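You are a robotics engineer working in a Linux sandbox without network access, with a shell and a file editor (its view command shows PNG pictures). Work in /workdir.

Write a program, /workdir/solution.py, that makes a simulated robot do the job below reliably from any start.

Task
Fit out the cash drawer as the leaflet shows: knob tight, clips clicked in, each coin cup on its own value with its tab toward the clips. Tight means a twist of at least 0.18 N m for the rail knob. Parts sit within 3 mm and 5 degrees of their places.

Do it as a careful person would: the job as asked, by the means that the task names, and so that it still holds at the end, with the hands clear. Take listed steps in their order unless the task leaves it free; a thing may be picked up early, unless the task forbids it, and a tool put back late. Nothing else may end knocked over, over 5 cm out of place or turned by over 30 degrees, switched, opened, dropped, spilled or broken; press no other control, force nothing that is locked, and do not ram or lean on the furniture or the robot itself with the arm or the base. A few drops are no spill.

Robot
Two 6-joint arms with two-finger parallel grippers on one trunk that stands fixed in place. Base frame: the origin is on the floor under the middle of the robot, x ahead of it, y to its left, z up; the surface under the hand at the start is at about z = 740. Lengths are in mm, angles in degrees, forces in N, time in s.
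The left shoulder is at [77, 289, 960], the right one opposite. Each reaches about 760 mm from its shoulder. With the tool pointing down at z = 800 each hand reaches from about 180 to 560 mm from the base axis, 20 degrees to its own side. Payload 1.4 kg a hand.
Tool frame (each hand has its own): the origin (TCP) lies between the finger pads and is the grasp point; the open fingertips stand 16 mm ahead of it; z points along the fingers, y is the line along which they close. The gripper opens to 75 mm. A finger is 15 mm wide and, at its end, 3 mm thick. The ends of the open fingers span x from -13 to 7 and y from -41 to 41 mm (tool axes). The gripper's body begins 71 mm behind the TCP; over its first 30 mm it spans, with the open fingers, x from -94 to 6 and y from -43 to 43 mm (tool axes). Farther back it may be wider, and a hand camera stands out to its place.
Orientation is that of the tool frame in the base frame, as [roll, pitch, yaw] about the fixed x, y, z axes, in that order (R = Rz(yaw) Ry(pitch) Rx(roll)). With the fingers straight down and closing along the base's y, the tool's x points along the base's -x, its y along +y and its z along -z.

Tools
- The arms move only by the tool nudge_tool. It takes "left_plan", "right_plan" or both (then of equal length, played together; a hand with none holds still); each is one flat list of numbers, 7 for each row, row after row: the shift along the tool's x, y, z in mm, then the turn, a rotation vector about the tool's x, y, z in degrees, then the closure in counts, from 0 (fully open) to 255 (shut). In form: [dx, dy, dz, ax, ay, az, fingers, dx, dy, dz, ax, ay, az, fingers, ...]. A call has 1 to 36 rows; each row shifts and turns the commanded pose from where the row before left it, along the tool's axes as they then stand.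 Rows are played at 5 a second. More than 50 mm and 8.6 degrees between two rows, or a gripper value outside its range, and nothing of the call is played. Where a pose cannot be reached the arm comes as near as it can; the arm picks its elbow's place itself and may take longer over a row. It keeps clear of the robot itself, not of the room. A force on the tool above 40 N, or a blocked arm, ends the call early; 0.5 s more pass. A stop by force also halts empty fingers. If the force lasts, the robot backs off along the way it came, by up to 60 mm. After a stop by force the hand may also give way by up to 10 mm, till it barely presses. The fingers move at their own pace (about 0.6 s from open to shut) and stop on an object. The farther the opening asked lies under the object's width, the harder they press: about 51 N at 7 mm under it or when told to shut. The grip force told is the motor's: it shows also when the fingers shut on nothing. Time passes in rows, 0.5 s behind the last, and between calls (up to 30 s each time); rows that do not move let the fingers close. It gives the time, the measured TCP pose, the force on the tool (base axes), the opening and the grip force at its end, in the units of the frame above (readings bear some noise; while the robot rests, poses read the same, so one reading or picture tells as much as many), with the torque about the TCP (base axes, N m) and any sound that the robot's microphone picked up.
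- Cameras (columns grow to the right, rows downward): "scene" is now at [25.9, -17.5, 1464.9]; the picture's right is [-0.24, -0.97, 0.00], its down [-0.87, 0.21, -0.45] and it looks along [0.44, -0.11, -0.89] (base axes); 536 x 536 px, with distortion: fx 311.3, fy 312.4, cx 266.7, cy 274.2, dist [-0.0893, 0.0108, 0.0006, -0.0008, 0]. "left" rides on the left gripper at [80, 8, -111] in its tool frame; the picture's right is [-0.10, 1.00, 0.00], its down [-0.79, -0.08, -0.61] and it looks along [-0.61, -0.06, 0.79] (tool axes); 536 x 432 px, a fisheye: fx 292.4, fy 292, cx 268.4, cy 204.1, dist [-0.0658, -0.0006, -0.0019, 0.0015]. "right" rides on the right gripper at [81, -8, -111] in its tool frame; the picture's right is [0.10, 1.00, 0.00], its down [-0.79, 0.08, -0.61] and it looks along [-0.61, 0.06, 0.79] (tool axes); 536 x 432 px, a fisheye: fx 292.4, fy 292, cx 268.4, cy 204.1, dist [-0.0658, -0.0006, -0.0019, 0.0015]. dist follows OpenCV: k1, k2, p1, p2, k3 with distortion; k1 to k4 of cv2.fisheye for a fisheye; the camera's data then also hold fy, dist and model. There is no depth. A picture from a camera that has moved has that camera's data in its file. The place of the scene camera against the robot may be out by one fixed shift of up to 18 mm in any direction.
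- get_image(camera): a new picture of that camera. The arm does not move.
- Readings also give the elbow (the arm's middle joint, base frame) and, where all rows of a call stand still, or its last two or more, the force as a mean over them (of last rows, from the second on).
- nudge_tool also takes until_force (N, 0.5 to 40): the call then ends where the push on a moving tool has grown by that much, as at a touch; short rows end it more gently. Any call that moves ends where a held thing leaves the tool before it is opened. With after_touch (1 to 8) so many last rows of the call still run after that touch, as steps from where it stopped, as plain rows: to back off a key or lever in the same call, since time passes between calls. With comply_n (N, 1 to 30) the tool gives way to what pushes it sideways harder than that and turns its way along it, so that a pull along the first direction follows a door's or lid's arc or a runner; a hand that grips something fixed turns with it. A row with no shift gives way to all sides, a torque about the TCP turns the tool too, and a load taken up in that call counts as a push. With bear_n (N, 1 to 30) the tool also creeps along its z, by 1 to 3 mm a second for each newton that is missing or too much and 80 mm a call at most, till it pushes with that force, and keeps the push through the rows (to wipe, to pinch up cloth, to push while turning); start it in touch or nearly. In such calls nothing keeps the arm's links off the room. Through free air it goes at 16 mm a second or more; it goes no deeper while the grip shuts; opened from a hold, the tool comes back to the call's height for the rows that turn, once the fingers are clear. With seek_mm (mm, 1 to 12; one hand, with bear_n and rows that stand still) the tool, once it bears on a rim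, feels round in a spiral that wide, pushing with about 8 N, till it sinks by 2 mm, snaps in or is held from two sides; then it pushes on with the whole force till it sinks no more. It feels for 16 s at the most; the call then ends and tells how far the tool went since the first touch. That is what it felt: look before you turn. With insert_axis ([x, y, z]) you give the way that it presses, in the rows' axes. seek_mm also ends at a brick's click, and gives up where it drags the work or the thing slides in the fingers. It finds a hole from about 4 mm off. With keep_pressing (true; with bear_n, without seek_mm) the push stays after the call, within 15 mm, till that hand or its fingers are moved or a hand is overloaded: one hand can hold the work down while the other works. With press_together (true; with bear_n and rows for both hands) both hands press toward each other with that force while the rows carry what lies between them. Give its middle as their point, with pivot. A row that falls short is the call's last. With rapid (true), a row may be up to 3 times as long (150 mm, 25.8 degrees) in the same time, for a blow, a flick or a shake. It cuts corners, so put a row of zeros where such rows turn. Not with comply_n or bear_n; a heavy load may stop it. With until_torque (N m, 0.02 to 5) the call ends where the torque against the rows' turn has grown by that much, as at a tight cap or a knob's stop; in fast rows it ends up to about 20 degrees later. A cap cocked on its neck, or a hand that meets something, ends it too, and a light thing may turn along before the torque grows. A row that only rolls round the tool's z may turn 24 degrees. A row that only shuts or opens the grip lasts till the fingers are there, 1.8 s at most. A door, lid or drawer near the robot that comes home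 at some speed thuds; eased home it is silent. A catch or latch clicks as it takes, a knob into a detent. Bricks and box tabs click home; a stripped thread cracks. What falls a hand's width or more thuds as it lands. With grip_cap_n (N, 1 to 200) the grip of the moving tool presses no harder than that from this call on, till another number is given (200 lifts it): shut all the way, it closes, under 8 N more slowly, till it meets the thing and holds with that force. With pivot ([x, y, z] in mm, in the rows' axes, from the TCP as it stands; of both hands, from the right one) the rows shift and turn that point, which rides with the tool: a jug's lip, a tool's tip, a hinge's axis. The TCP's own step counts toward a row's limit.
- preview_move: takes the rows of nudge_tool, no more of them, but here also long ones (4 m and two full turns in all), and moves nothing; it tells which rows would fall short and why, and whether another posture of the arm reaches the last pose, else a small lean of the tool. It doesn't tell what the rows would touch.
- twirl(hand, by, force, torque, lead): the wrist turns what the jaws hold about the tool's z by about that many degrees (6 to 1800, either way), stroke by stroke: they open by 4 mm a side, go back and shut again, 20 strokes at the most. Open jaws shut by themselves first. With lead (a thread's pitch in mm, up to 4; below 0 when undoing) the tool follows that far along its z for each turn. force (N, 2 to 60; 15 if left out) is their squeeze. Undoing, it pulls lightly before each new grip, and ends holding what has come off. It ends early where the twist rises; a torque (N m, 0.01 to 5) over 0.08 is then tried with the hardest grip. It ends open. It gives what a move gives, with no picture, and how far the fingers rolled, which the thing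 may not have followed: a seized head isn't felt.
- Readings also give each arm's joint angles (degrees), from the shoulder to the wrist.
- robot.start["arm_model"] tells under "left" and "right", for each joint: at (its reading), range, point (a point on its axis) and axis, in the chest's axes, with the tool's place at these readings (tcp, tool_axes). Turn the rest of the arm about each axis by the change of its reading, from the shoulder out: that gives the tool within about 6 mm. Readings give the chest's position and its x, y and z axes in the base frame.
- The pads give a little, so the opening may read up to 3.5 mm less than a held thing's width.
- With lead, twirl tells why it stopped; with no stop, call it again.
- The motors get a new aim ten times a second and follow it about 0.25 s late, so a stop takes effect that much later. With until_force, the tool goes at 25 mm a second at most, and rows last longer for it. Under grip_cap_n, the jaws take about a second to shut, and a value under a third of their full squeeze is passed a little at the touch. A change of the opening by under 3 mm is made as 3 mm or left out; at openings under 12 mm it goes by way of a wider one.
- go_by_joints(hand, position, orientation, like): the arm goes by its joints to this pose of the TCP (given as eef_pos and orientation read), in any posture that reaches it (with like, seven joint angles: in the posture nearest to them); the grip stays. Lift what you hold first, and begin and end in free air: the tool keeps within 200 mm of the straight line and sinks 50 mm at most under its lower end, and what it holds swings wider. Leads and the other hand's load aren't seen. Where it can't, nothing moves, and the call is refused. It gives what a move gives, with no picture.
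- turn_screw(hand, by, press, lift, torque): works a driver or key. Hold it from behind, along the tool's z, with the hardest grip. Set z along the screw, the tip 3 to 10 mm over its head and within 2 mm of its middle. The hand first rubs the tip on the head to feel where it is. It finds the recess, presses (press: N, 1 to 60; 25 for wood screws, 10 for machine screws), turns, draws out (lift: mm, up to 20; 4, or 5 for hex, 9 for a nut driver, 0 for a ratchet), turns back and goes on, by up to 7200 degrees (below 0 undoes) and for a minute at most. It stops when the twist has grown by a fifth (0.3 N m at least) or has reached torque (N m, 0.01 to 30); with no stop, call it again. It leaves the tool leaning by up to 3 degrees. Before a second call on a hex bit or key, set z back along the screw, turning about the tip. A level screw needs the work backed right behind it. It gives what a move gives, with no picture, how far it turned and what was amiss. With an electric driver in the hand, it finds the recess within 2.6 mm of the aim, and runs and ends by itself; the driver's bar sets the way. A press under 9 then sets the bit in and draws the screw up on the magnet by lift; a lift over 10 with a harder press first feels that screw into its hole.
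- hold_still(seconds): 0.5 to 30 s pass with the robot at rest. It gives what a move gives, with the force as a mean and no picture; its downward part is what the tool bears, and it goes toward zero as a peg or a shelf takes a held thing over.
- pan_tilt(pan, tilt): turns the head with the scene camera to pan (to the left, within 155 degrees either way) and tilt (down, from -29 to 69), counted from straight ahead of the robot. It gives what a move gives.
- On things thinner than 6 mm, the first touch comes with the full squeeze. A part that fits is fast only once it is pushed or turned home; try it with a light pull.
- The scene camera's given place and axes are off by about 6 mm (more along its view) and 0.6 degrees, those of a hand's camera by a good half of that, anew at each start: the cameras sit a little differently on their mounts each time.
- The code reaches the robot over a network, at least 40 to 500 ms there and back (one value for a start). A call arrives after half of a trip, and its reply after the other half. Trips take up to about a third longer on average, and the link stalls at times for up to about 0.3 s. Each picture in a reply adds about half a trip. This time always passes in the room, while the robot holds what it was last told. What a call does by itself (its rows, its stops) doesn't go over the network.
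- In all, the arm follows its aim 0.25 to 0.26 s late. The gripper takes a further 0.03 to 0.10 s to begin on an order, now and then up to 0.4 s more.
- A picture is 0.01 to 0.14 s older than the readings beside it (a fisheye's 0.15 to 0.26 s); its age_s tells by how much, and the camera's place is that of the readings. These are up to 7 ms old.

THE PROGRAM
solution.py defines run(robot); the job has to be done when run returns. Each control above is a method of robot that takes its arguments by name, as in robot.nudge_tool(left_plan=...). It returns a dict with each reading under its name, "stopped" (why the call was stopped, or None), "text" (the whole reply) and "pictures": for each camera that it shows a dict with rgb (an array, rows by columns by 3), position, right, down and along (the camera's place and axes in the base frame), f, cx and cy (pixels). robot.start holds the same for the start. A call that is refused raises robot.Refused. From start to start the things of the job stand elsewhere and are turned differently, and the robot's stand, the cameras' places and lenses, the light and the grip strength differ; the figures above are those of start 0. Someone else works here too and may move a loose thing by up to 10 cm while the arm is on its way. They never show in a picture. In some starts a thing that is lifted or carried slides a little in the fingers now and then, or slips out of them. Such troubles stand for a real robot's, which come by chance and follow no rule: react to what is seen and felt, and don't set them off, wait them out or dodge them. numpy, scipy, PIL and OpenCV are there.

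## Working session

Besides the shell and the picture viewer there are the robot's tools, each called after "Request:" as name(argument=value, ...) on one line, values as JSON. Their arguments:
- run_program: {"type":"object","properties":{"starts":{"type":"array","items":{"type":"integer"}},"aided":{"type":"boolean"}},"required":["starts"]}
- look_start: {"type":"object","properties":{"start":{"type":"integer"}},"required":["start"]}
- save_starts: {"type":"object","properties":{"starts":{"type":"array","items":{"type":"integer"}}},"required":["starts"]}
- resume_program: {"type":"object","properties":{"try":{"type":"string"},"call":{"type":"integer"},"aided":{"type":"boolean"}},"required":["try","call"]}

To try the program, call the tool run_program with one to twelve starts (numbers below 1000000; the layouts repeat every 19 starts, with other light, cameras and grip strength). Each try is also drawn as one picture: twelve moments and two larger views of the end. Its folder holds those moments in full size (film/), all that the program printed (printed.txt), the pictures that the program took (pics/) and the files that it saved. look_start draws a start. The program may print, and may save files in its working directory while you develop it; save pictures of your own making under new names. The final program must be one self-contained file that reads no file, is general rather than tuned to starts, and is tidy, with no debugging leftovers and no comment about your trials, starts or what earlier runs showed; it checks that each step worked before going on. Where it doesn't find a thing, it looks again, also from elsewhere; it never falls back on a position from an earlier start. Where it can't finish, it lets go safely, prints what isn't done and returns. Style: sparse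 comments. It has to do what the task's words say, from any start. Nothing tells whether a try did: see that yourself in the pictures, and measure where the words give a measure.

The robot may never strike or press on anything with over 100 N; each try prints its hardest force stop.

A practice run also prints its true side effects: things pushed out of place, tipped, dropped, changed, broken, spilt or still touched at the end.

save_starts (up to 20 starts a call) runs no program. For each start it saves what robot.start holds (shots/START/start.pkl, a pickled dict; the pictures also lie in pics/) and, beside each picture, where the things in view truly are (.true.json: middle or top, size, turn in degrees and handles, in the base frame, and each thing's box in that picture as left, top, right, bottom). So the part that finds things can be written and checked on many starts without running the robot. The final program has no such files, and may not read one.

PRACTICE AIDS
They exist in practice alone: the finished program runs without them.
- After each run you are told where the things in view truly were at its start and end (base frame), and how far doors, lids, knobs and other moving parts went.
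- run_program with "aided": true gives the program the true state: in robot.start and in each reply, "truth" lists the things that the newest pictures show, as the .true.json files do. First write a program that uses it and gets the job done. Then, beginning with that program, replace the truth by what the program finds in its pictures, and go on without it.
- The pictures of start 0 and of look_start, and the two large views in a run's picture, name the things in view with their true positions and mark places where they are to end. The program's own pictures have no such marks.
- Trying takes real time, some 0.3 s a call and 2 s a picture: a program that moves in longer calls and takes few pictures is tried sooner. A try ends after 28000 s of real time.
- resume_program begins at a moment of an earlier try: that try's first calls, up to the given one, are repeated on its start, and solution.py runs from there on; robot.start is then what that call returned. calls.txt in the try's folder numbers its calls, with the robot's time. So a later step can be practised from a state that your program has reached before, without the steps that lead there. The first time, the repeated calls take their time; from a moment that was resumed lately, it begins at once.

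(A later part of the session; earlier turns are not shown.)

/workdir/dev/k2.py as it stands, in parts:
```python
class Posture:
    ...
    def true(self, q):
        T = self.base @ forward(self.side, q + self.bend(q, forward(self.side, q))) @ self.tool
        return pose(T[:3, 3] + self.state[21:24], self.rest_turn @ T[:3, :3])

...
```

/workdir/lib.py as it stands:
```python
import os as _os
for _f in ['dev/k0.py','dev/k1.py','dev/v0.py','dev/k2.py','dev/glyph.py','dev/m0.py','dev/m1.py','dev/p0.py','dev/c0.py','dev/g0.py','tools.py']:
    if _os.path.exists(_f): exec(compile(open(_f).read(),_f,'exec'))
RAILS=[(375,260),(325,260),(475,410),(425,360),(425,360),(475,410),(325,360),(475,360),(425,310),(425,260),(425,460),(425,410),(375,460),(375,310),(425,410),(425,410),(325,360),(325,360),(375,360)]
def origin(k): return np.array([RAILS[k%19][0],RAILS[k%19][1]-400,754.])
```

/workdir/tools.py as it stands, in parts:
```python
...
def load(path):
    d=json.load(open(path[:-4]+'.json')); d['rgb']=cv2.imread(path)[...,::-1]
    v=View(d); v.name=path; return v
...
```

```bash
cd /workdir && ls -l --time-style=full-iso runs/025_start3/state/0.pkl runs/025_start3/log.txt runs/025_start3/film.png; awk '{n=substr($2,2)+0} (n>=410 && n<=425) || (n>=446 && n<=473) || (n>=732 && n<=746)' runs/025_start3/log.txt | grep -E " go |SOUND|held|sits|SLID|white|approach|take" | cut -c1-200
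```

```text
-rw-r--r-- 1 agent agent 1223931 1970-01-01 00:00:00.000000000 +0000 runs/025_start3/film.png
-rw-r--r-- 1 agent agent   88552 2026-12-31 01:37:59.200950132 +0000 runs/025_start3/log.txt
-rw-r--r-- 1 agent agent    2704 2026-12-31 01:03:57.247047524 +0000 runs/025_start3/state/0.pkl
675 #411 take 0.2039927108646135 0.24713340715579563 2
677 #412 approach 13 [ 0.2  0.3 -0.8  0.2  0.2  0.4]
678 #413 approach 0 [0.4 0.2 1.1 0.2 0.2 0.4]
683 #416 held <0.62 sup0.47 n289 col0.87 bl0.21 sh0.87 [-52.6  35.   57.2] r[-1.3 -1.8  0.1]> change [ 1.5 -0.7 -1. ] [-0.3 -1.5  0.1]
683 #416 SLID <0.79 sup0.70 n296 col0.87 bl0.20 sh0.88 [-53.3  34.8  55.6] r[-0.7 -1.  -0.3]> change [ 1.1 -1.7 -3. ] [ 0.1 -1.2 -0.2]
684 #417 go 53 [-2.  0.  0.] is [ 1.6  0.8 49.3] F [-6.2 -6.2 -1.4] M [ 0.1 -0.7 -0.1] gap 3.2
684 #418 held <0.83 sup0.74 n294 col0.88 bl0.19 sh0.88 [-50.7  39.7  54.1] r[-0.3 -0.5 -0.2]> change [ 0.  0. -0.] [ 0. -0.  0.]
686 #419 go 46 [-2.  0.  0.] is [-2.5 -1.4 44.5] F [5.8 6.9 0. ] M [-0.8 -0.2 -0.2] gap 3.2
687 #420 go 36 [-2.  0.  0.] is [-3.8 -0.4 36.5] F [ 5.7  5.5 -1.1] M [-0.6 -0.3 -0.1] gap 3.2
688 #421 go 25 [-0.7  0.3  0. ] is [-2.1  0.9 27.5] F [-0.8 -1.3  1.3] M [-0.7 -0.3  0. ] gap 3.2
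689 #422 go 11 [ 0.  -0.3  0. ] is [-2.4  0.  13.8] F [3.7 3.2 0.6] M [-1.  -0.3  0.1] gap 3.2
690 #423 go 3 [ 1.7 -0.4  0. ] is [-1.4 -0.4  8. ] F [-4.6 -5.3  3.3] M [-1.2  1.  -0.6] gap 3.2
691 #424 go 3.0082935078135087 [ 1.7 -0.4  0. ] is [ 0.5 -0.   7.9] F [-2.9 -2.2  4.9] M [-0.1  0.7 -0.2] gap 3.2
692 #425 go 3.0082935078135087 [ 0.9 -0.3  0. ] is [-1.  -0.9  7.2] F [-3.6 -2.   2.8] M [-1.5  1.4 -0.5] gap 3.2
721 #446 sits grey cup <0.85 sup0.81 n264 col0.84 bl0.20 sh0.96 [-52.7  37.    4.3] r[-0.1 -0.1 -0. ]> <0.85 sup0.81 n266 col0.84 bl0.20 sh0.96 [-52.7  36.9   4.3] r[-0.1 -0.2 -0. ]> 0.679209227706045
721 #446 PLAN white cup <right c0.22 tilt8 tip[21.4  1.  35.1] y[-1.  0. -0.] gap20> -> <right c0.60 tilt7 tip[21.4  1.  35.1] y[-1.  0.  0.] gap20> goal[-52.3 112.5   4.3] r[0. 0. 0.]
727 #448 track white cup <0.53 sup0.73 n294 col0.35 bl0.23 sh1.00 [  45.  -383.6    0.4] r[  -0.5    1.  -169.1]>
727 #448 detect white cup <0.53 sup0.73 n294 col0.35 bl0.23 sh1.00 [  45.  -383.6    0.4] r[  -0.5    1.  -169.1]>
727 #448 TROUBLE white cup it is not in sight
732 #450 track white cup <0.95 sup0.85 n289 col0.86 bl0.12 sh1.00 [  45.4 -384.2   -0.2] r[   0.1   -0.4 -169.1]>
732 #450 detect white cup <0.95 sup0.85 n289 col0.86 bl0.12 sh1.00 [  45.4 -384.2   -0.2] r[   0.1   -0.4 -169.1]> <0.95 sup0.85 n289 col0.86 bl0.12 sh1.00 [  45.4 -384.2   -0.2] r[   0.1   -0.4 -169.
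732 #450 PLAN white cup <right c0.70 tilt0 tip[-21.6  -0.   16. ] y[-1.  0.  0.] gap18> -> <right c0.11 tilt0 tip[-21.6  -0.   16. ] y[-1.  0.  0.] gap18> goal[-52.3 112.5   4.3] r[0. 0. 0.]
738 #452 track white cup <0.74 sup0.76 n341 col0.69 bl0.21 sh0.96 [  45.4 -383.6    0.3] r[   0.3    1.4 -169.3]>
738 #452 detect white cup <0.74 sup0.76 n341 col0.69 bl0.21 sh0.96 [  45.4 -383.6    0.3] r[   0.3    1.4 -169.3]> <0.74 sup0.76 n341 col0.69 bl0.21 sh0.96 [  45.4 -383.6    0.3] r[   0.3    1.4 -169.
738 #452 take 0.5717839114897507 1.2334868098559835 2
742 #453 approach 13 [ 0.6 -0.2  1.5  0.9  0.2  0. ]
742 #454 approach 0 [-0.2  0.1  0.9 -0.1 -0.   0.3]
751 #458 held <0.39 sup0.34 n357 col0.65 bl0.25 sh0.87 [-55.7 109.2  63.8] r[-1.1  1.1  0.7]> change [0. 0. 0.] [0. 0. 0.]
751 #458 SLID <0.76 sup0.77 n354 col0.69 bl0.20 sh0.89 [-55.5 108.5  58.7] r[ 0.8 -0.2  0.2]> change [ 0.3 -0.5 -5.6] [ 1.  -0.2 -0.1]
752 #459 go 53 [-2.  -1.5  0. ] is [-1.6 -1.5 56.2] F [-5.8 -9.5 -0.6] M [0.3 0.3 0.3] gap 2.2
752 #460 held <0.76 sup0.77 n354 col0.70 bl0.20 sh0.89 [-53.7 111.6  61. ] r[ 0.6 -0.3  0.4]> change [0. 0. 0.] [ 0. -0.  0.]
754 #461 go 46 [-2.  -1.5  0. ] is [-2.6 -2.2 45.8] F [3.8 5.3 0.3] M [0.1 0.7 0.2] gap 2.2
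755 #462 go 36 [-2.  -1.5  0. ] is [-2.6 -0.4 37.1] F [-5.9 -8.5 -0.6] M [0.5 0.  0.5] gap 2.2
756 #463 go 25 [-1.6 -2.3  0. ] is [-2.6 -1.9 26.1] F [1.1 3.1 1.2] M [0.1 0.4 0.2] gap 2.2
757 #464 go 11 [-0.4 -1.5  0. ] is [-1.5 -1.6 12.8] F [-5.6 -8.5  0.4] M [0.2 0.1 0. ] gap 2.2
758 #465 go 3 [ 0.6 -0.4  0. ] is [-0.2 -0.4  7.2] F [-5.5 -7.9  2.6] M [-0.9  0.3 -0.3] gap 2.2
759 #466 go 2.2096306474968976 [ 0.6 -0.4  0. ] is [ 1.  -0.4  7. ] F [-1.7 -0.1  6.2] M [-1.7  1.2  0.1] gap 2.2
761 #467 go 2.2096306474968976 [-0.2  0.1  0. ] is [0.2 0.8 6.7] F [2.7 3.7 7.3] M [0.6 0.9 0.3] gap 2.2
762 #468 go 2.2096306474968976 [-0.8 -0.8  0. ] is [-0.4 -0.6  7.1] F [4.2 7.8 7.8] M [-0.9  1.3  0.1] gap 2.2
764 #469 go 2.2096306474968976 [-1.3  0.2  0. ] is [0.1 0.8 2.9] F [-3.9 -5.6  0.7] M [0.  0.4 0.1] gap 2.2
764 #470 go -3 [-1.4 -0.4  0. ] is [-0.2  1.2 -0.3] F [3.2 4.4 2.9] M [0.4 0.8 0.1] gap 2.2
767 #473 sits white cup <0.81 sup0.78 n317 col0.81 bl0.22 sh0.97 [-53.6 113.7   4.5] r[-0.7  0.2  0.3]> <0.81 sup0.78 n316 col0.81 bl0.22 sh0.97 [-53.6 113.5   4.7] r[-1.   0.2  0.3]> 1.90108872901218
1113 #734 held <0.85 sup0.68 n399 col0.98 bl0.18 sh1.00 [-101.    35.5   60.1] r[-0.2 -0.5 -0.4]> change [-0.4  0.4 -0.4] [ 0.3 -0.1 -0.2]
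1114 #735 go 53 [1. 0. 0.] is [ 0.7 -2.  50.5] F [ 0.1 -0.4  1.5] M [0.3 0.7 0.3] gap 31.0
1114 #736 held <0.85 sup0.67 n399 col0.98 bl0.18 sh1.00 [-102.    35.    54.1] r[-0.2 -0.5 -0.4]> change [-0.   0.1 -0.2] [ 0.  -0.1 -0.1]
1116 #737 go 46 [1. 0. 0.] is [ 0.7 -1.  44.1] F [-3.4 -3.5  0.7] M [-0.4 -0.1  0.3] gap 31.0
1117 #738 go 36 [1. 0. 0.] is [ 0.8  0.3 38.4] F [-4.1 -3.5  0.7] M [-0.8  0.1  0.3] gap 31.0
1118 #739 go 25 [ 1.1 -0.2  0. ] is [-0.4 -0.5 27.4] F [-3.5 -3.4 -0.3] M [-0.2  0.4  0.1] gap 31.0
1119 #740 go 11 [1.7 0.1 0. ] is [ 1.3  1.  14.1] F [ 1.1 -0.1  2.1] M [-0.7  0.2  0.6] gap 31.0
1120 #741 go 9.054433213269679 [1.7 0.1 0. ] is [-0.  -0.2 10.9] F [-0.8 -0.7  0. ] M [-0.6  0.1  0.4] gap 31.0
1121 #742 go 3 [1.7 0.3 0. ] is [-0.1  0.3  7.5] F [-3.9 -4.5  6. ] M [-2.2 -0.6  0.5] gap 31.0
1122 #743 go 2.457466041333195 [1.7 0.3 0. ] is [0.3 1.3 7.8] F [4.6 3.4 6.7] M [-1.4 -0.3  0.1] gap 31.0
1124 #744 go 2.457466041333195 [ 1.5 -0.7  0. ] is [0.  0.6 7.4] F [4.9 4.8 6.1] M [-3.5 -0.2  1. ] gap 31.0
1125 #745 go 2.457466041333195 [ 1.5 -1.8  0. ] is [-0.4 -0.5  7. ] F [5.2 4.6 7.9] M [-4.6 -0.1  0.1] gap 31.0
1127 #746 go 2.457466041333195 [ 2.7 -1.9  0. ] is [1.8 0.1 7.6] F [1.4 0.8 5. ] M [ 0.4  0.  -0.3] gap 31.0
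```

```bash
cd /workdir && cat dev/g0.py
```

```text
def pinches(kind):
    """Where two fingers can take a part: point, closing axis, width, depths of the tips past the point, cost."""
    if kind == "divider":
        yield from (((x, 0, 19.5), Y, 3.9, (3, -7), abs(x) / 40) for x in (0, 25, -25, 50, -50))
        yield from (((x, 0, 19.5), Z, 39, (0.9,), 1.0) for x in (0, 48, -48))
    elif kind == "rail":
        yield from (((x, 0, 5), Y, 27.8, (3.5, 1.7, 0), abs(x) / 25) for x in range(-90, 91, 15))
        for a in (4, -4, 8, -8, 12, -12):
            yield from (((x, 0, 5), rx(a) @ Y, 28.8, (1, -1), 1 + abs(a) / 4 + abs(x) / 25) for x in range(-45, 46, 15))
    elif kind == "knob":
        yield from (((0, 0, 19.5), rz(a) @ X, 26, (6, 3), 0.0) for a in range(0, 180, 15))
        yield from (((0, 0, 4.5), rz(a) @ X, 15.6, (3.5,), 0.7) for a in range(0, 180, 30))
        yield (0, 0, 12.9), Z, 25.8, (4,), 1.0
    elif kind == "clip":
        yield (0, 0, 9), Y, 16.9, (6, 3.5, 1), 0.0
        yield from (((-78.3, 0, -40), ry(a) @ X, 9.9, (6, 2, -1), 1.0) for a in range(0, 180, 15))
        yield (-78.3, 0, -40), Y, 20.8, (3, 0.5), 1.6
        yield (0, 0, 4.7), Z, 25.4, (4, 0.5), 1.2
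        yield from (((-26.1 - 52.2 * t, 0, 10.3 - 50.3 * t), unit((-50.3, 0, 52.2)), 1.9, (7.4,), 2.4) for t in (0.3, 0.55, 0.75))
    else:
        yield from (((21.4, y, 43), X, 3.5, (8, 4), abs(y) / 30) for y in (0, 7, -7))
        yield (21.4, 0, 42), Y, 31.6, (7, 3), 0.5
        yield from (((x, y, 22), Y, 2.5, (6, 1), 0.5) for x in (0, 7, -7) for y in (33.7, -33.7))
        yield from (((-21.6, y, 22), X, 2.5, (6, 1), 0.5) for y in (0, 16, -16))
        yield from (((0, y, 17), X, 45.6, (5,), 0.6) for y in (0, 24, -24))
        yield from (((x, y, 14.75), Z, 29.5, (5,), 1.0) for x, y in ((-19, 0), (0, 31), (0, -31)))


@functools.cache
def grasps_of(kind):
    """Poses of the hand in a part's frame, with their widths and costs: each pinch from every side and both ways round."""
    rows = []
    for point, axis, width, depths, cost in pinches(kind):
        first = unit(np.cross(axis, Y if abs(axis[1]) < 0.9 else X))
        for angle in np.arange(0, 360, 7.5):
            z = rot(axis * angle) @ first
            for y in (axis, -axis):
                R = np.c_[np.cross(y, z), y, z]
                rows += [(pose(point + z * (depth - 16), R), width, cost + 0.3 * k) for k, depth in enumerate(depths)]
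    return [np.array(column) for column in zip(*rows)]


def rough_grasps(thing):
    """Grasps that only bring a lump of a small part between the pads, however the hand stands to its faces."""
    lumps = [(KNOB.hulls[0], 40, 0)] * (thing.part is KNOB)
    if thing.part is CLIP:
        lumps = [(np.vstack(CLIP.hulls[::2]), 40, 0), (CLIP.hulls[1], 40, 0)]
        lumps += [(np.array([(-26.1 - 52.2 * u, y, 10.3 - 50.3 * u) for u in (t - 0.1, t + 0.1) for y in (6, -6)]), 8, 1.9)
                  for t in (0.15, 0.35, 0.6)]
    turns = np.array([hand_down(yaw, tilt) @ rz(spin) for tilt in range(4, 53, 6) for yaw in range(0, 360, 15 if tilt > 12 else 45)
                      for spin in range(0, 360, 10)])
    turns = turns[np.abs(turns[:, 2, 1]) < 0.55]
    slant, turns = np.abs(turns[:, 2, 1]), thing.T[:3, :3].T @ turns
    columns = [[np.zeros((0, 4, 4))], [[]], [[]]]
    for lump, widest, wire in lumps:
        local = lump @ turns
        middle, width = (local.min(1) + local.max(1)) / 2, np.ptp(local[..., 1], axis=1)
        for depth in (4, 0):
            for off in (0,) if wire else (0, 3, -3):
                G = np.tile(HERE, (len(turns), 1, 1))
                G[:, :3, :3], G[:, :3, 3] = turns, (turns @ (middle + (off, 0, depth - 16))[..., None])[..., 0]
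                for column, value in zip(columns, (G, width + wire, 3 + 2 * slant + abs(off) / 6 - depth / 8 + wire / 3)):
                    column.append(value[width < widest])
    return [np.concatenate(column) for column in columns]


class Hold:
    """One grasp G at one pose T of the part, with the opening and the way by which the fingers come and go."""

    def __init__(self, arm, index, G, width, T, cost, gap=None, way=Z, rough=False):
        self.arm, self.index, self.G, self.width, self.T, self.W = arm, index, G, width, T, T @ G
        self.cost, self.gap, self.way, self.rough = cost, gap or min(75.0, width + 16), way, rough


def strain(arm, W, press=0.0, steepest=62.0, rise=30.0):
    """Cost of hand poses for an arm that also has to rise from them and press below them; inf if it can't."""
    cost = np.full(W.shape[:-2], np.inf)
    tilt = np.degrees(np.arccos(np.clip(-W[..., 2, 2], -1, 1)))
    fit = tilt < steepest
    joints = [arm.posture.joints(shifted(W[fit], Z * up)) for up in dict.fromkeys((0, -press, rise))]
    least = np.min([slack(q) for q in joints], 0)
    cost[fit] = np.where(least > 2.5, (tilt[fit] / steepest) ** 2 * 1.5 + 1.5 * np.maximum(0, 1 - least / 12)
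                         + np.abs(joints[0][:, 5]) / 300, np.inf)
    return cost


def room(model, T, W, width, others):
    """Cost, opening and way for fingers that are to reach W beside these bodies, or None."""
    own = [(model, T)]
    if clearance(hand_at(W, width + 1.6), own, 1) < 0.1 or clearance(hand_at(W, width), others, 1) < 0.6:
        return None
    plumb = Z - W[:3, 1] * W[2, 1]
    ways = [unit(plumb), -W[:3, 2]] if plumb @ -W[:3, 2] > 0.3 else [-W[:3, 2]]
    found = []
    for spare in (16, 9):
        gap = min(75.0, max(width + spare, 13.0))
        free = clearance(hand_at(W, gap), others, 5)
        for way in ways if free > 0.6 else ():
            least = 5.0
            for back in (0, 7, 16, 28, 45):
                hand = hand_at(shifted(W, way * back), gap)
                least = clearance(hand, own + others if back else own, least)
                if least < 1.2:
                    break
            else:
                found.append((0.12 * (5 - free) + 0.3 * (5 - least) + 0.02 * (16 - spare), gap, way))
                break
        if found and found[0][0] < 0.3:
            break
    return min(found, key=lambda f: f[0], default=None)


def apart(part, take, put):
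    """How near the fingers of two hands come while one takes the part from the other; below 0 they collide."""
    least = 30.0
    for first, second in ((0, 0), (0, 15), (15, 0), (0, 40), (40, 0)):
        one = hand_at(take.G @ pose((0, 0, -first)), take.width + 12 * (second == 0))
        two = hand_at(put.G @ pose((0, 0, -second)), put.width + 16 * (first == 0))
        least = clearance(one, two, least)
        if least < 5 or clearance(one[2:], two[2:], 20) < 20 or clearance(one[:2] + two[:2], [(part.model, HERE)], 1) < -1:
            return -1.0
    return least


PLACES = np.array([(x, s * y, 0.0) for x in range(-135, 136, 18) for y in range(190, 407, 18) for s in (1, -1)])
MEETINGS = np.array([pose((x, y, z), rz(yaw) @ rx(roll) @ ry(dip)) for dip in range(30, 151, 15) for yaw in range(-40, 41, 20)
                     for roll in range(-40, 41, 20) for x in (320, 390) for y in (0, 70, -70) for z in (900, 960)])


class Leg:
    """A thing's way from one hold to the next: to its goal or only to a stop, by one hand or passed on at a meeting."""

    def __init__(self, take, put, final, meeting=None):
        self.take, self.put, self.final, self.meeting = take, put, final, meeting


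class Planner:
    """Finds how a thing gets from where it is to one of some goal poses, each with a fee."""

    def __init__(self, cell, thing, goals, fees=0.0, shunned=()):
        self.cell, self.arms, self.thing, self.part = cell, cell.arms, thing, thing.part
        self.goals, self.fees, self.others, self.rooms = goals, fees, cell.standing(thing), {}
        self.rise, self.press = {"divider": (50, 8), "knob": (20, 8), "clip": (20, 22)}.get(self.part.kind, (30, 6))
        self.relief = Relief([body for body in self.others if body[0].radius < 200 or body[0] in (BOARD, DRAWER)])
        self.G, self.width, self.base = grasps_of(self.part.kind)
        self.exact = np.arange(len(self.G))
        self.firm = np.flatnonzero(self.base < (0.95 if self.part in (CLIP, KNOB) else 99))
        self.rough = self.add(*rough_grasps(thing))
        here = thing.T @ self.G
        for W in shunned:
            near = np.linalg.norm(here[:, :3, 3] - W[:3, 3], axis=1) < 12
            self.base = self.base + 1.5 * (near & (np.einsum("nij,ij->n", here[:, :3, :3], W[:3, :3]) > 2.7))

    def add(self, G, width, base):
        self.G, self.width, self.base = (np.concatenate(pair) for pair in zip((self.G, self.width, self.base), (G, width, base)))
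        return np.arange(len(self.G) - len(G), len(self.G))

    def strains(self, poses, among, press=0.0):
        """By arm, grasp and pose; inf also where the fingers plainly stick in the ground."""
        W = np.array(poses)[None] @ self.G[among][:, None]
        rise = self.rise if poses is self.goals or self.thing.at_home else 6
        costs = np.array([strain(arm, W, press, rise=rise) for arm in self.arms])
        g, k = np.nonzero(np.isfinite(costs).any(0))
        tips = np.array([(x, s, z) for z, x0, x1, _ in FINGER[:3] for x in (x0, x1) for s in (1, -1)])
        tips = tips * np.stack([1 + 0 * g, self.width[among][g] / 2 + 7, 1 + 0 * g], -1)[:, None]
        P = np.einsum("nij,nkj->nki", W[g, k, :3, :3], tips) + W[g, k, None, :3, 3]
        stuck = (self.relief.at(P, True) > P[..., 2]).any(1)
        costs[:, g[stuck], k[stuck]] = np.inf
        return costs

    def hold(self, a, index, T, cost):
        G, width, key = self.G[index], self.width[index], (index, T.tobytes())
        if key not in self.rooms:
            self.rooms[key] = room(self.part.model, T, T @ G, width, self.others)
        if self.rooms[key]:
            extra, gap, way = self.rooms[key]
            return Hold(self.arms[a], index, G, width, T, cost + extra, gap, way, index >= len(self.exact))

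    def holds(self, poses, among, press=0.0, fees=0.0, most=120):
        """Holds that work at any of these poses, cheapest first; one for each arm and grasp."""
        costs = self.strains(poses, among, press) + self.base[among, None] + fees
        found, known = {}, len(self.rooms)
        for flat in np.argsort(costs, axis=None):
            a, g, k = np.unravel_index(flat, costs.shape)
            if np.isinf(costs[a, g, k]) or len(found) >= most or len(self.rooms) - known > 4000:
                break
            if (a, g) not in found and (hold := self.hold(a, among[g], poses[k], costs[a, g, k])):
                found[a, g] = hold
        return sorted(found.values(), key=lambda h: h.cost)

    def carry(self):
        """The best leg by which one hand takes the thing straight to a goal."""
        first = self.strains([self.thing.T], self.firm) + self.base[self.firm, None]
        usable = np.isfinite(first).any((0, 2))
        among, first = self.firm[usable], first[:, usable]
        last = self.strains(self.goals, among, self.press) + self.fees
        total, best, known = first + last, (np.inf, None), len(self.rooms)
        for flat in np.argsort(total, axis=None)[:20000]:
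            a, g, k = np.unravel_index(flat, total.shape)
            if total[a, g, k] >= best[0] - 0.1 or len(self.rooms) - known > (250 if best[1] else 1500):
                break
            take = self.hold(a, among[g], self.thing.T, first[a, g, 0])
            put = take and self.hold(a, among[g], self.goals[k], last[a, g, k])
            if put and take.cost + put.cost < best[0]:
                best = take.cost + put.cost, Leg(take, put, True)
        return best[1]

    def meeting(self, take, put):
        """Cost and pose of the thing at which one hand can pass it to the other."""
        left, right = (take.G, put.G)[::take.arm.side]
        across = unit(right[:3, 2] - left[:3, 2])
        ahead = left[:3, 2] + right[:3, 2]
        ahead = unit(ahead if np.linalg.norm(ahead) > 0.05 else left[:3, 0])
        frame = pose((left[:3, 3] + right[:3, 3]) / 2, np.c_[ahead, across, np.cross(ahead, across)])
        poses = self.cell.trunk[1] @ MEETINGS @ inv(frame)
        wrists = [(poses @ G @ np.r_[-TCP_FROM_WRIST, 1])[:, 1] for G in (left, right)]
        costs = np.where(wrists[0] - wrists[1] > 150, np.abs(MEETINGS[:, 1, 3]) / 300, np.inf)
        for hold in (take, put):
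            for back in (0, 50):
                fit = np.isfinite(costs)
                costs[fit] += strain(hold.arm, poses[fit] @ hold.G @ pose((0, 0, -back)), 0, 100, 0) / 2
        for k in np.argsort(costs)[:6]:
            hands = [body for hold in (take, put) for body in hand_at(poses[k] @ hold.G @ pose((0, 0, -20)), 40)]
            if np.isfinite(costs[k]) and clearance(hands + [(self.part.model, poses[k])], self.others, 15) >= 15:
                return costs[k], poses[k]
        return np.inf, None

    def pass_on(self, takes, puts):
        """The best leg that takes the thing with one hand and puts it with the other."""
        pairs = []
        for take in takes:
            for put in puts:
                angle = math.degrees(math.acos(np.clip(take.G[:3, 2] @ put.G[:3, 2], -1, 1)))
                span = np.linalg.norm(apply(take.G, 12 * Z) - apply(put.G, 12 * Z))
                if take.arm is not put.arm and angle > 50 and span > 15:
                    pairs.append((take.cost + put.cost + ((angle - 100) / 60) ** 2 + 20 / span, take, put))
        best, met = (np.inf, None), 0
        for hope, take, put in sorted(pairs, key=lambda p: p[0])[:1200]:
            if hope >= best[0] - 1.5 or met > (20 if best[1] else 100):
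                break
            if (tips := apart(self.part, take, put)) > 0:
                met += 1
                cost, M = self.meeting(take, put)
                if (cost := hope + cost + 0.05 * (30 - tips)) < best[0]:
                    best = cost, Leg(take, put, True, M)
        return best[1]

    def stops(self):
        """Poses in which the thing can be set down on a free part of the mat, with a fee for each."""
        poses, fees = [], []
        for rest, fee in self.part.stands:
            P = self.part.model.corners @ rest.T
            low, high, hull = P.min(0), P.max(0), cv2.convexHull(P[:, :2].astype(np.float32))
            foot = np.array([(x, y, low[2]) for x in np.arange(low[0] - 10, high[0] + 14, 5) for y in np.arange(low[1] - 10, high[1] + 14, 5)
                             if cv2.pointPolygonTest(hull, (x, y), True) > -11])
            for yaw in range(0, 360, 20):
                T = pose(R=rz(yaw)) @ pose(-np.r_[(low + high)[:2] / 2, low[2]])
                free = np.flatnonzero((self.relief.at(PLACES[:, None] + apply(T, foot)) == 0).all(1))
                free = free[::1 + len(free) // 16]
                poses += [shifted(T @ pose(R=rest), p) for p in PLACES[free]]
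                fees += [fee] * len(free)
        return poses, np.array(fees)

    def by_way_of(self, takes, stops, fees, onward):
        """The first leg of the best way that sets the thing down, to be taken up anew by one of the onward holds."""
        if not (stops and takes and onward):
            return None
        legs, tipped = [], np.array(stops)[:, 2, :3] @ self.thing.T[2, :3] < 0.8
        for holds in (takes, onward):
            arms = [self.arms.index(h.arm) for h in holds]
            costs = self.strains(stops, np.array([h.index for h in holds]), 3)[arms, np.arange(len(holds))]
            costs += 4 * np.outer([h.rough for h in holds], tipped)
            legs.append((holds, arms, costs, costs + np.array([h.cost for h in holds])[:, None]))
        hope, best, known = legs[0][3].min(0) + legs[1][3].min(0) + fees, (np.inf, None), len(self.rooms)
        for k in np.argsort(hope):
            if hope[k] >= best[0] - 0.2 or len(self.rooms) - known > (200 if best[1] else 1200):
                break
            pairs = []
            for holds, arms, costs, totals in legs:
                order = [i for i in np.argsort(totals[:, k])[:12] if np.isfinite(totals[i, k])]
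                tried = ((holds[i], self.hold(arms[i], holds[i].index, stops[k], costs[i, k])) for i in order)
                pairs.append(next((pair for pair in tried if pair[1]), None))
            if all(pairs) and (cost := sum(h.cost for pair in pairs for h in pair) + fees[k]) < best[0]:
                best = cost, Leg(*pairs[0], False)
        return best[1]

    def givers(self, puts):
        """Holds from which the other hand is likely to get the thing for one of these."""
        found = []
        for arm in self.arms:
            for put in [put for put in puts if put.arm is not arm][:1]:
                G = self.G[self.exact]
                span = np.linalg.norm((G @ (0, 0, 12, 1))[:, :3] - apply(put.G, 12 * Z), axis=1)
                for index in np.flatnonzero((span > 60) & (np.abs(G[:, :3, 2] @ put.G[:3, 1]) > 0.99))[::3]:
                    found.append(Hold(arm, index, G[index], self.width[index], HERE, self.base[index] + put.cost + 2.5))
        return found

    def plan(self, arm=None, afresh=False):
        """The next leg, or None. arm is the one that holds the thing, if any; afresh asks for a stop and a new grasp."""
        if arm:
            among = self.add([inv(arm.grip)], [arm.width], [0.0])
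            takes = [Hold(arm, among[0], self.G[-1], arm.width, self.thing.T, 0.0)]
            puts = self.holds(self.goals, among, self.press, self.fees) if not afresh else []
            leg = next((Leg(takes[0], put, True) for put in puts if put.arm is arm), None)
        else:
            leg = self.carry()
        if leg:
            return leg
        takes = takes if arm else self.holds([self.thing.T], self.exact)
        puts = self.holds(self.goals, self.firm, self.press, self.fees, 60)
        if self.part.kind != "cup" and not afresh and (leg := self.pass_on(takes, puts)):
            return leg
        firsts = sorted(takes + ([] if arm else self.holds([self.thing.T], self.rough, most=60)), key=lambda h: h.cost)[:60]
        stops, fees = self.stops()
        return (self.by_way_of(firsts, stops, fees, puts + self.givers(puts)) or not afresh and self.pass_on(takes, puts)
                or self.by_way_of(firsts, stops, fees, self.holds(stops[:40:4], self.exact, most=200)))
```

```bash
cd /workdir && python - <<'E'
import json,glob
f=sorted(glob.glob('shots/3/pics/*scene*.true.json'))[0]
d=json.load(open(f))
for t in (d if isinstance(d,list) else d.get('things',d)):
    print({k:v for k,v in t.items() if k!='box'})
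E
awk '{n=substr($2,2)+0} (n>=742 && n<=761)|| (n>=425 && n<=446)' runs/025_start3/log.txt | grep -E " go |SOUND|held|sits|SLID|look" | cut -c1-150; cat show.py | head -40
```

```text
{'name': 'note divider', 'centre': [340.0, 175.0, 774.0], 'size': [4.0, 128.0, 39.0], 'yaw': -90.0, 'tilt': 0, 'foot_top_z': [754.0, 793.0]}
{'name': 'note divider', 'centre': [340.0, 215.0, 774.0], 'size': [4.0, 128.0, 39.0], 'yaw': -90.0, 'tilt': 0, 'foot_top_z': [754.0, 793.0]}
{'name': 'note divider', 'centre': [340.0, 255.0, 774.0], 'size': [4.0, 128.0, 39.0], 'yaw': -90.0, 'tilt': 0, 'foot_top_z': [754.0, 793.0]}
{'name': 'clip rail', 'centre': [425.0, 360.0, 767.0], 'size': [300.0, 28.0, 10.0], 'yaw': 0.0, 'tilt': 0, 'foot_top_z': [762.0, 772.0]}
{'name': 'coin cup', 'centre': [471.0, -424.0, 780.0], 'size': [71.0, 47.0, 52.0], 'yaw': 101.0, 'tilt': 0, 'foot_top_z': [754.0, 806.0]}
{'name': 'coin cup', 'centre': [385.0, -275.0, 780.0], 'size': [71.0, 47.0, 52.0], 'yaw': -90.0, 'tilt': 0, 'foot_top_z': [754.0, 806.0]}
{'name': 'coin cup', 'centre': [567.0, -385.0, 780.0], 'size': [71.0, 47.0, 52.0], 'yaw': -11.0, 'tilt': 0, 'foot_top_z': [754.0, 806.0]}
{'name': 'coin cup', 'centre': [305.0, -275.0, 780.0], 'size': [71.0, 47.0, 52.0], 'yaw': -90.0, 'tilt': 0, 'foot_top_z': [754.0, 806.0]}
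{'name': 'coin cup', 'centre': [299.0, -487.0, 775.0], 'size': [71.0, 47.0, 52.0], 'yaw': -178.0, 'tilt': 27, 'foot_top_z': [740.0, 809.0]}
{'name': 'coin cup', 'centre': [547.0, -303.0, 780.0], 'size': [71.0, 47.0, 52.0], 'yaw': -27.0, 'tilt': 0, 'foot_top_z': [754.0, 806.0]}
{'name': 'coin cup', 'centre': [305.0, -380.0, 780.0], 'size': [71.0, 47.0, 52.0], 'yaw': -90.0, 'tilt': 0, 'foot_top_z': [754.0, 806.0]}
{'name': 'coin cup', 'centre': [465.0, -275.0, 780.0], 'size': [71.0, 47.0, 52.0], 'yaw': -90.0, 'tilt': 0, 'foot_top_z': [754.0, 806.0]}
{'name': 'rail knob', 'centre': [388.0, 316.0, 767.0], 'size': [26.0, 26.0, 26.0], 'yaw': -5.0, 'tilt': 0, 'foot_top_z': [754.0, 780.0]}
{'name': 'note clip', 'centre': [525.0, 304.0, 787.0], 'size': [22.0, 94.0, 64.0], 'yaw': -90.0, 'tilt': 2, 'foot_top_z': [754.0, 821.0]}
{'name': 'note clip', 'centre': [524.0, 260.0, 787.0], 'size': [22.0, 94.0, 64.0], 'yaw': -90.0, 'tilt': 2, 'foot_top_z': [754.0, 821.0]}
{'name': 'note clip', 'centre': [525.0, 216.0, 787.0], 'size': [22.0, 94.0, 64.0], 'yaw': -90.0, 'tilt': 2, 'foot_top_z': [754.0, 821.0]}
692 #425 go 3.0082935078135087 [ 0.9 -0.3  0. ] is [-1.  -0.9  7.2] F [-3.6 -2.   2.8] M [-1.5  1.4 -0.5] gap 3.2
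694 #426 go 3.0082935078135087 [1.4 0.9 0. ] is [0.6 0.4 8.1] F [0.5 2.1 5.2] M [ 0.1  0.6 -0.3] gap 3.2
695 #427 go 3.0082935078135087 [0.4 1.2 0. ] is [-0.5  1.4  8.2] F [5.2 4.6 6.4] M [0.9 1.2 0.1] gap 3.2
697 #428 go 3.0082935078135087 [ 1.5 -1.5  0. ] is [ 0.6 -1.3  7.4] F [5.1 5.3 6.4] M [-2.4  3.6 -0.9] gap 3.2
698 #429 go 3.0082935078135087 [-0.5  0.4  0. ] is [-0.5  1.7  7.8] F [3.8 4.2 4.9] M [-1.7  2.6 -0.1] gap 3.2
700 #430 go 3.0082935078135087 [-1.4 -0.5  0. ] is [-1.   0.1  7.5] F [6.7 6.9 6. ] M [-1.9  2.8 -0.1] gap 3.2
701 #431 go 3.0082935078135087 [ 2.2 -0.5  0. ] is [1.7 0.2 7.3] F [0.2 0.1 0.9] M [-0.4 -0.7 -0.1] gap 3.2
702 #432 go 3.0082935078135087 [-0.2 -3.2  0. ] is [-1.1 -3.   8.6] F [4.9 5.7 5.9] M [-2.2  0.9 -0.2] gap 3.2
704 #433 go 3.0082935078135087 [-2.1 -0.1  0. ] is [-2.3 -0.1  8.2] F [4.9 5.2 7.7] M [-1.3  1.   0.1] gap 3.2
705 #434 go 3.0082935078135087 [2.1 1.8 0. ] is [1.6 1.7 8.1] F [4.  4.7 6. ] M [1.5 0.4 0. ] gap 3.2
707 #435 go 3.0082935078135087 [ 2.4 -2.   0. ] is [ 2.6 -0.5  7.6] F [2.3 2.6 5.9] M [ 1.3  0.1 -0.5] gap 3.2
708 #436 go 3.0082935078135087 [ 1.6 -3.4  0. ] is [ 1.2 -1.9  7.9] F [6.2 7.7 5.9] M [-2.2  3.6 -0.5] gap 3.2
710 #437 go 3.0082935078135087 [-2.3  0.7  0. ] is [-1.1  1.8  7.9] F [6.  5.5 7. ] M [-0.7  2.4  0. ] gap 3.2
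711 #438 go 3.0082935078135087 [-3.3 -2.9  0. ] is [-4.  -1.4  8. ] F [4.6 5.5 7.5] M [-2.4  1.1 -0.1] gap 3.2
713 #439 go 3.0082935078135087 [0.9 2.1 0. ] is [0.3 2.8 8.7] F [-0.7  0.1  3.7] M [ 1.3 -0.2  0.4] gap 3.2
714 #440 go 3.0082935078135087 [-2.9  0.6  0. ] is [-3.4  0.8  7.1] F [3.7 3.2 5.2] M [0.9 1.6 0. ] gap 3.2
716 #441 go 3.0082935078135087 [ 1.5 -4.   0. ] is [ 1.8 -1.2  7.7] F [3.8 6.4 8.1] M [-2.8  0.8 -0.4] gap 3.2
718 #442 go 3.0082935078135087 [ 3.3 -0.1  0. ] is [2.5 0.9 5. ] F [-0.2 -0.2  2. ] M [-0.7  0.1 -0.3] gap 3.2
718 #443 go -3 [ 1.5 -0.7  0. ] is [0.9 0.7 1.2] F [3.8 4.8 3.3] M [ 1.3  0.  -0.2] gap 3.2
721 #446 look right [-28.4  40.5  93. ] fix [-0.7  0.3  0.4 -0.1 -0.1  0. ] sup 0.84 572 True
721 #446 sits grey cup <0.85 sup0.81 n264 col0.84 bl0.20 sh0.96 [-52.7  37.    4.3] r[-0.1 -0.1 -0. ]> <0.85 sup0.81 n266 col0.84 bl0.20 sh0.96 [-52.7
1121 #742 go 3 [1.7 0.3 0. ] is [-0.1  0.3  7.5] F [-3.9 -4.5  6. ] M [-2.2 -0.6  0.5] gap 31.0
1122 #743 go 2.457466041333195 [1.7 0.3 0. ] is [0.3 1.3 7.8] F [4.6 3.4 6.7] M [-1.4 -0.3  0.1] gap 31.0
1124 #744 go 2.457466041333195 [ 1.5 -0.7  0. ] is [0.  0.6 7.4] F [4.9 4.8 6.1] M [-3.5 -0.2  1. ] gap 31.0
1125 #745 go 2.457466041333195 [ 1.5 -1.8  0. ] is [-0.4 -0.5  7. ] F [5.2 4.6 7.9] M [-4.6 -0.1  0.1] gap 31.0
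1127 #746 go 2.457466041333195 [ 2.7 -1.9  0. ] is [1.8 0.1 7.6] F [1.4 0.8 5. ] M [ 0.4  0.  -0.3] gap 31.0
1128 #747 go 2.457466041333195 [ 1.7 -3.   0. ] is [ 0.4 -0.1  7.1] F [5.7 4.7 8.9] M [-3.5  0.1  0.1] gap 31.0
1130 #748 go 2.457466041333195 [-0.5 -2.4  0. ] is [-1.1 -0.1  6.8] F [4.3 3.6 9.3] M [-4.5  0.8  1.1] gap 31.0
1131 #749 go 2.457466041333195 [ 1.4 -4.3  0. ] is [-0.  -1.1  6.7] F [5.  4.9 9.7] M [-4.7  0.7  0.3] gap 31.0
1132 #750 go 2.457466041333195 [-0.6 -1.4  0. ] is [-1.2  0.7  6.7] F [5.6 4.4 8.5] M [-3.9  2.   0.8] gap 31.0
1134 #751 go 2.457466041333195 [ 2.4 -4.4  0. ] is [ 0.8 -2.4  6.5] F [4.6 4.5 7.5] M [-3.7 -0.5  0.3] gap 31.0
1135 #752 go 2.457466041333195 [-0.7 -3.9  0. ] is [-1.3 -1.1  6.4] F [6.3 4.  8.3] M [-3.5  1.6  0.8] gap 31.0
1137 #753 go 2.457466041333195 [0.1 0.2 0. ] is [-0.7  0.7  6.4] F [3.9 2.6 5.5] M [-2.6 -0.1  0.5] gap 31.0
1138 #754 go 2.457466041333195 [2.6 0.9 0. ] is [0.9 1.7 6.6] F [ 1.8 -0.1  6.8] M [ 0.8 -0.4 -0.2] gap 31.0
1140 #755 go 2.457466041333195 [ 3.9 -2.2  0. ] is [2.7 0.1 6.5] F [1.3 1.1 7.4] M [-2.9  0.   0.1] gap 31.0
1141 #756 go 2.457466041333195 [-0.3  1.   0. ] is [-0.9  2.4  6. ] F [5.  1.4 8.3] M [1.2 0.6 0.2] gap 31.0
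1143 #757 go 2.457466041333195 [-2.4 -1.8  0. ] is [-1.1  0.5  2.5] F [ 0.5 -0.1  1.9] M [-0.2  0.1  0.7] gap 31.0
1144 #758 go -3 [-1.6 -2.2  0. ] is [-0.8  0.5 -1.1] F [1.8 1.9 4.9] M [-1.9 -0.5  0.2] gap 31.0
1146 #761 look right [-84.4  33.9  88.4] fix [ 0.5 -0.4  1.4  0.   0.2 -0.1] sup 0.59 868 True
1146 #761 sits green cup <0.75 sup0.54 n272 col0.98 bl0.17 sh0.89 [-104.    36.5    5.2] r[-0.6 -0.7 -0.5]> <0.75 sup0.54 n273 col0.98 bl0.17 sh0.89 [
import sys,os
exec(open('lib.py').read())
src=open('dev/a1.py').read()+open('dev/c1.py').read()
def state(run,n): return pickle.load(open(f'runs/{run}/state/{n if os.path.exists(f"runs/{run}/state/{n}.pkl") else n-1}.pkl','rb'))
PARTS=[DIVIDER]*3+[RAIL,KNOB]+[CLIP]*4+list(CUPS.values())
def picture(run,n):
    calls=[int(l.split()[0]) for l in open(f'runs/{run}/calls.txt') if 'get_image' in l]
    files=sorted((f for f in glob.glob(f'runs/{run}/pics/*.png') if '/000_' not in f),key=lambda f:int(f.split('/')[-1].split('_')[0]))
    return files[calls.index(n)-len(calls)]
def shot(run,n,marks=True,s=2,crop=None,gamma=.7):
    f=picture(run,n); v=load(f); v.name='#%d....'%n; st=state(run,n); bodies=[]
    if 'scene' in f: v.T=st['scene_pose']@v.T; others=[]
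    else:
        a,p,h=st['arms'][0 if 'left' in f else 1]; P=Posture(a['side'],HERE); vars(P).update(p); W=P.true(a['q']); v.T=W@a['mount']; others=[(make_hand(round(a['gap'])),W)]; v.W=W
    v.bodies=[(BOARD,HERE),(DRAWER,HERE)]+[(pt.model,t[0]) for pt,t in zip(PARTS,st['things']) if t[0] is not None]; v.others=others; v.st=st
    if crop and v.fisheye: crop=(536-crop[2],432-crop[3],536-crop[0],432-crop[1])
    return v if marks is None else draw(v,v.bodies if marks else [],others,s,gamma,crop)
if __name__=='__main__':
    run=glob.glob('runs/'+sys.argv[1]+'*')[0][5:]; opts=dict(a.split('=') for a in sys.argv[2:] if '=' in a); ns=[int(a) for a in sys.argv[2:] if '=' not in a]
    crop=eval(opts.get('crop','None')); ims=[shot(run,n,int(m),float(opts.get('s',1.2)),crop,float(opts.get('g',.7))) for m in opts.get('m','1') for n in ns]
    cv2.imwrite('v/a.png',tile(ims,int(opts.get('c',2))))
```

```bash
cd /workdir && python show.py 025_start3 736 761 m=01 s=2.4 c=2 crop=110,60,430,330 && echo ok
```

```text
ok
```

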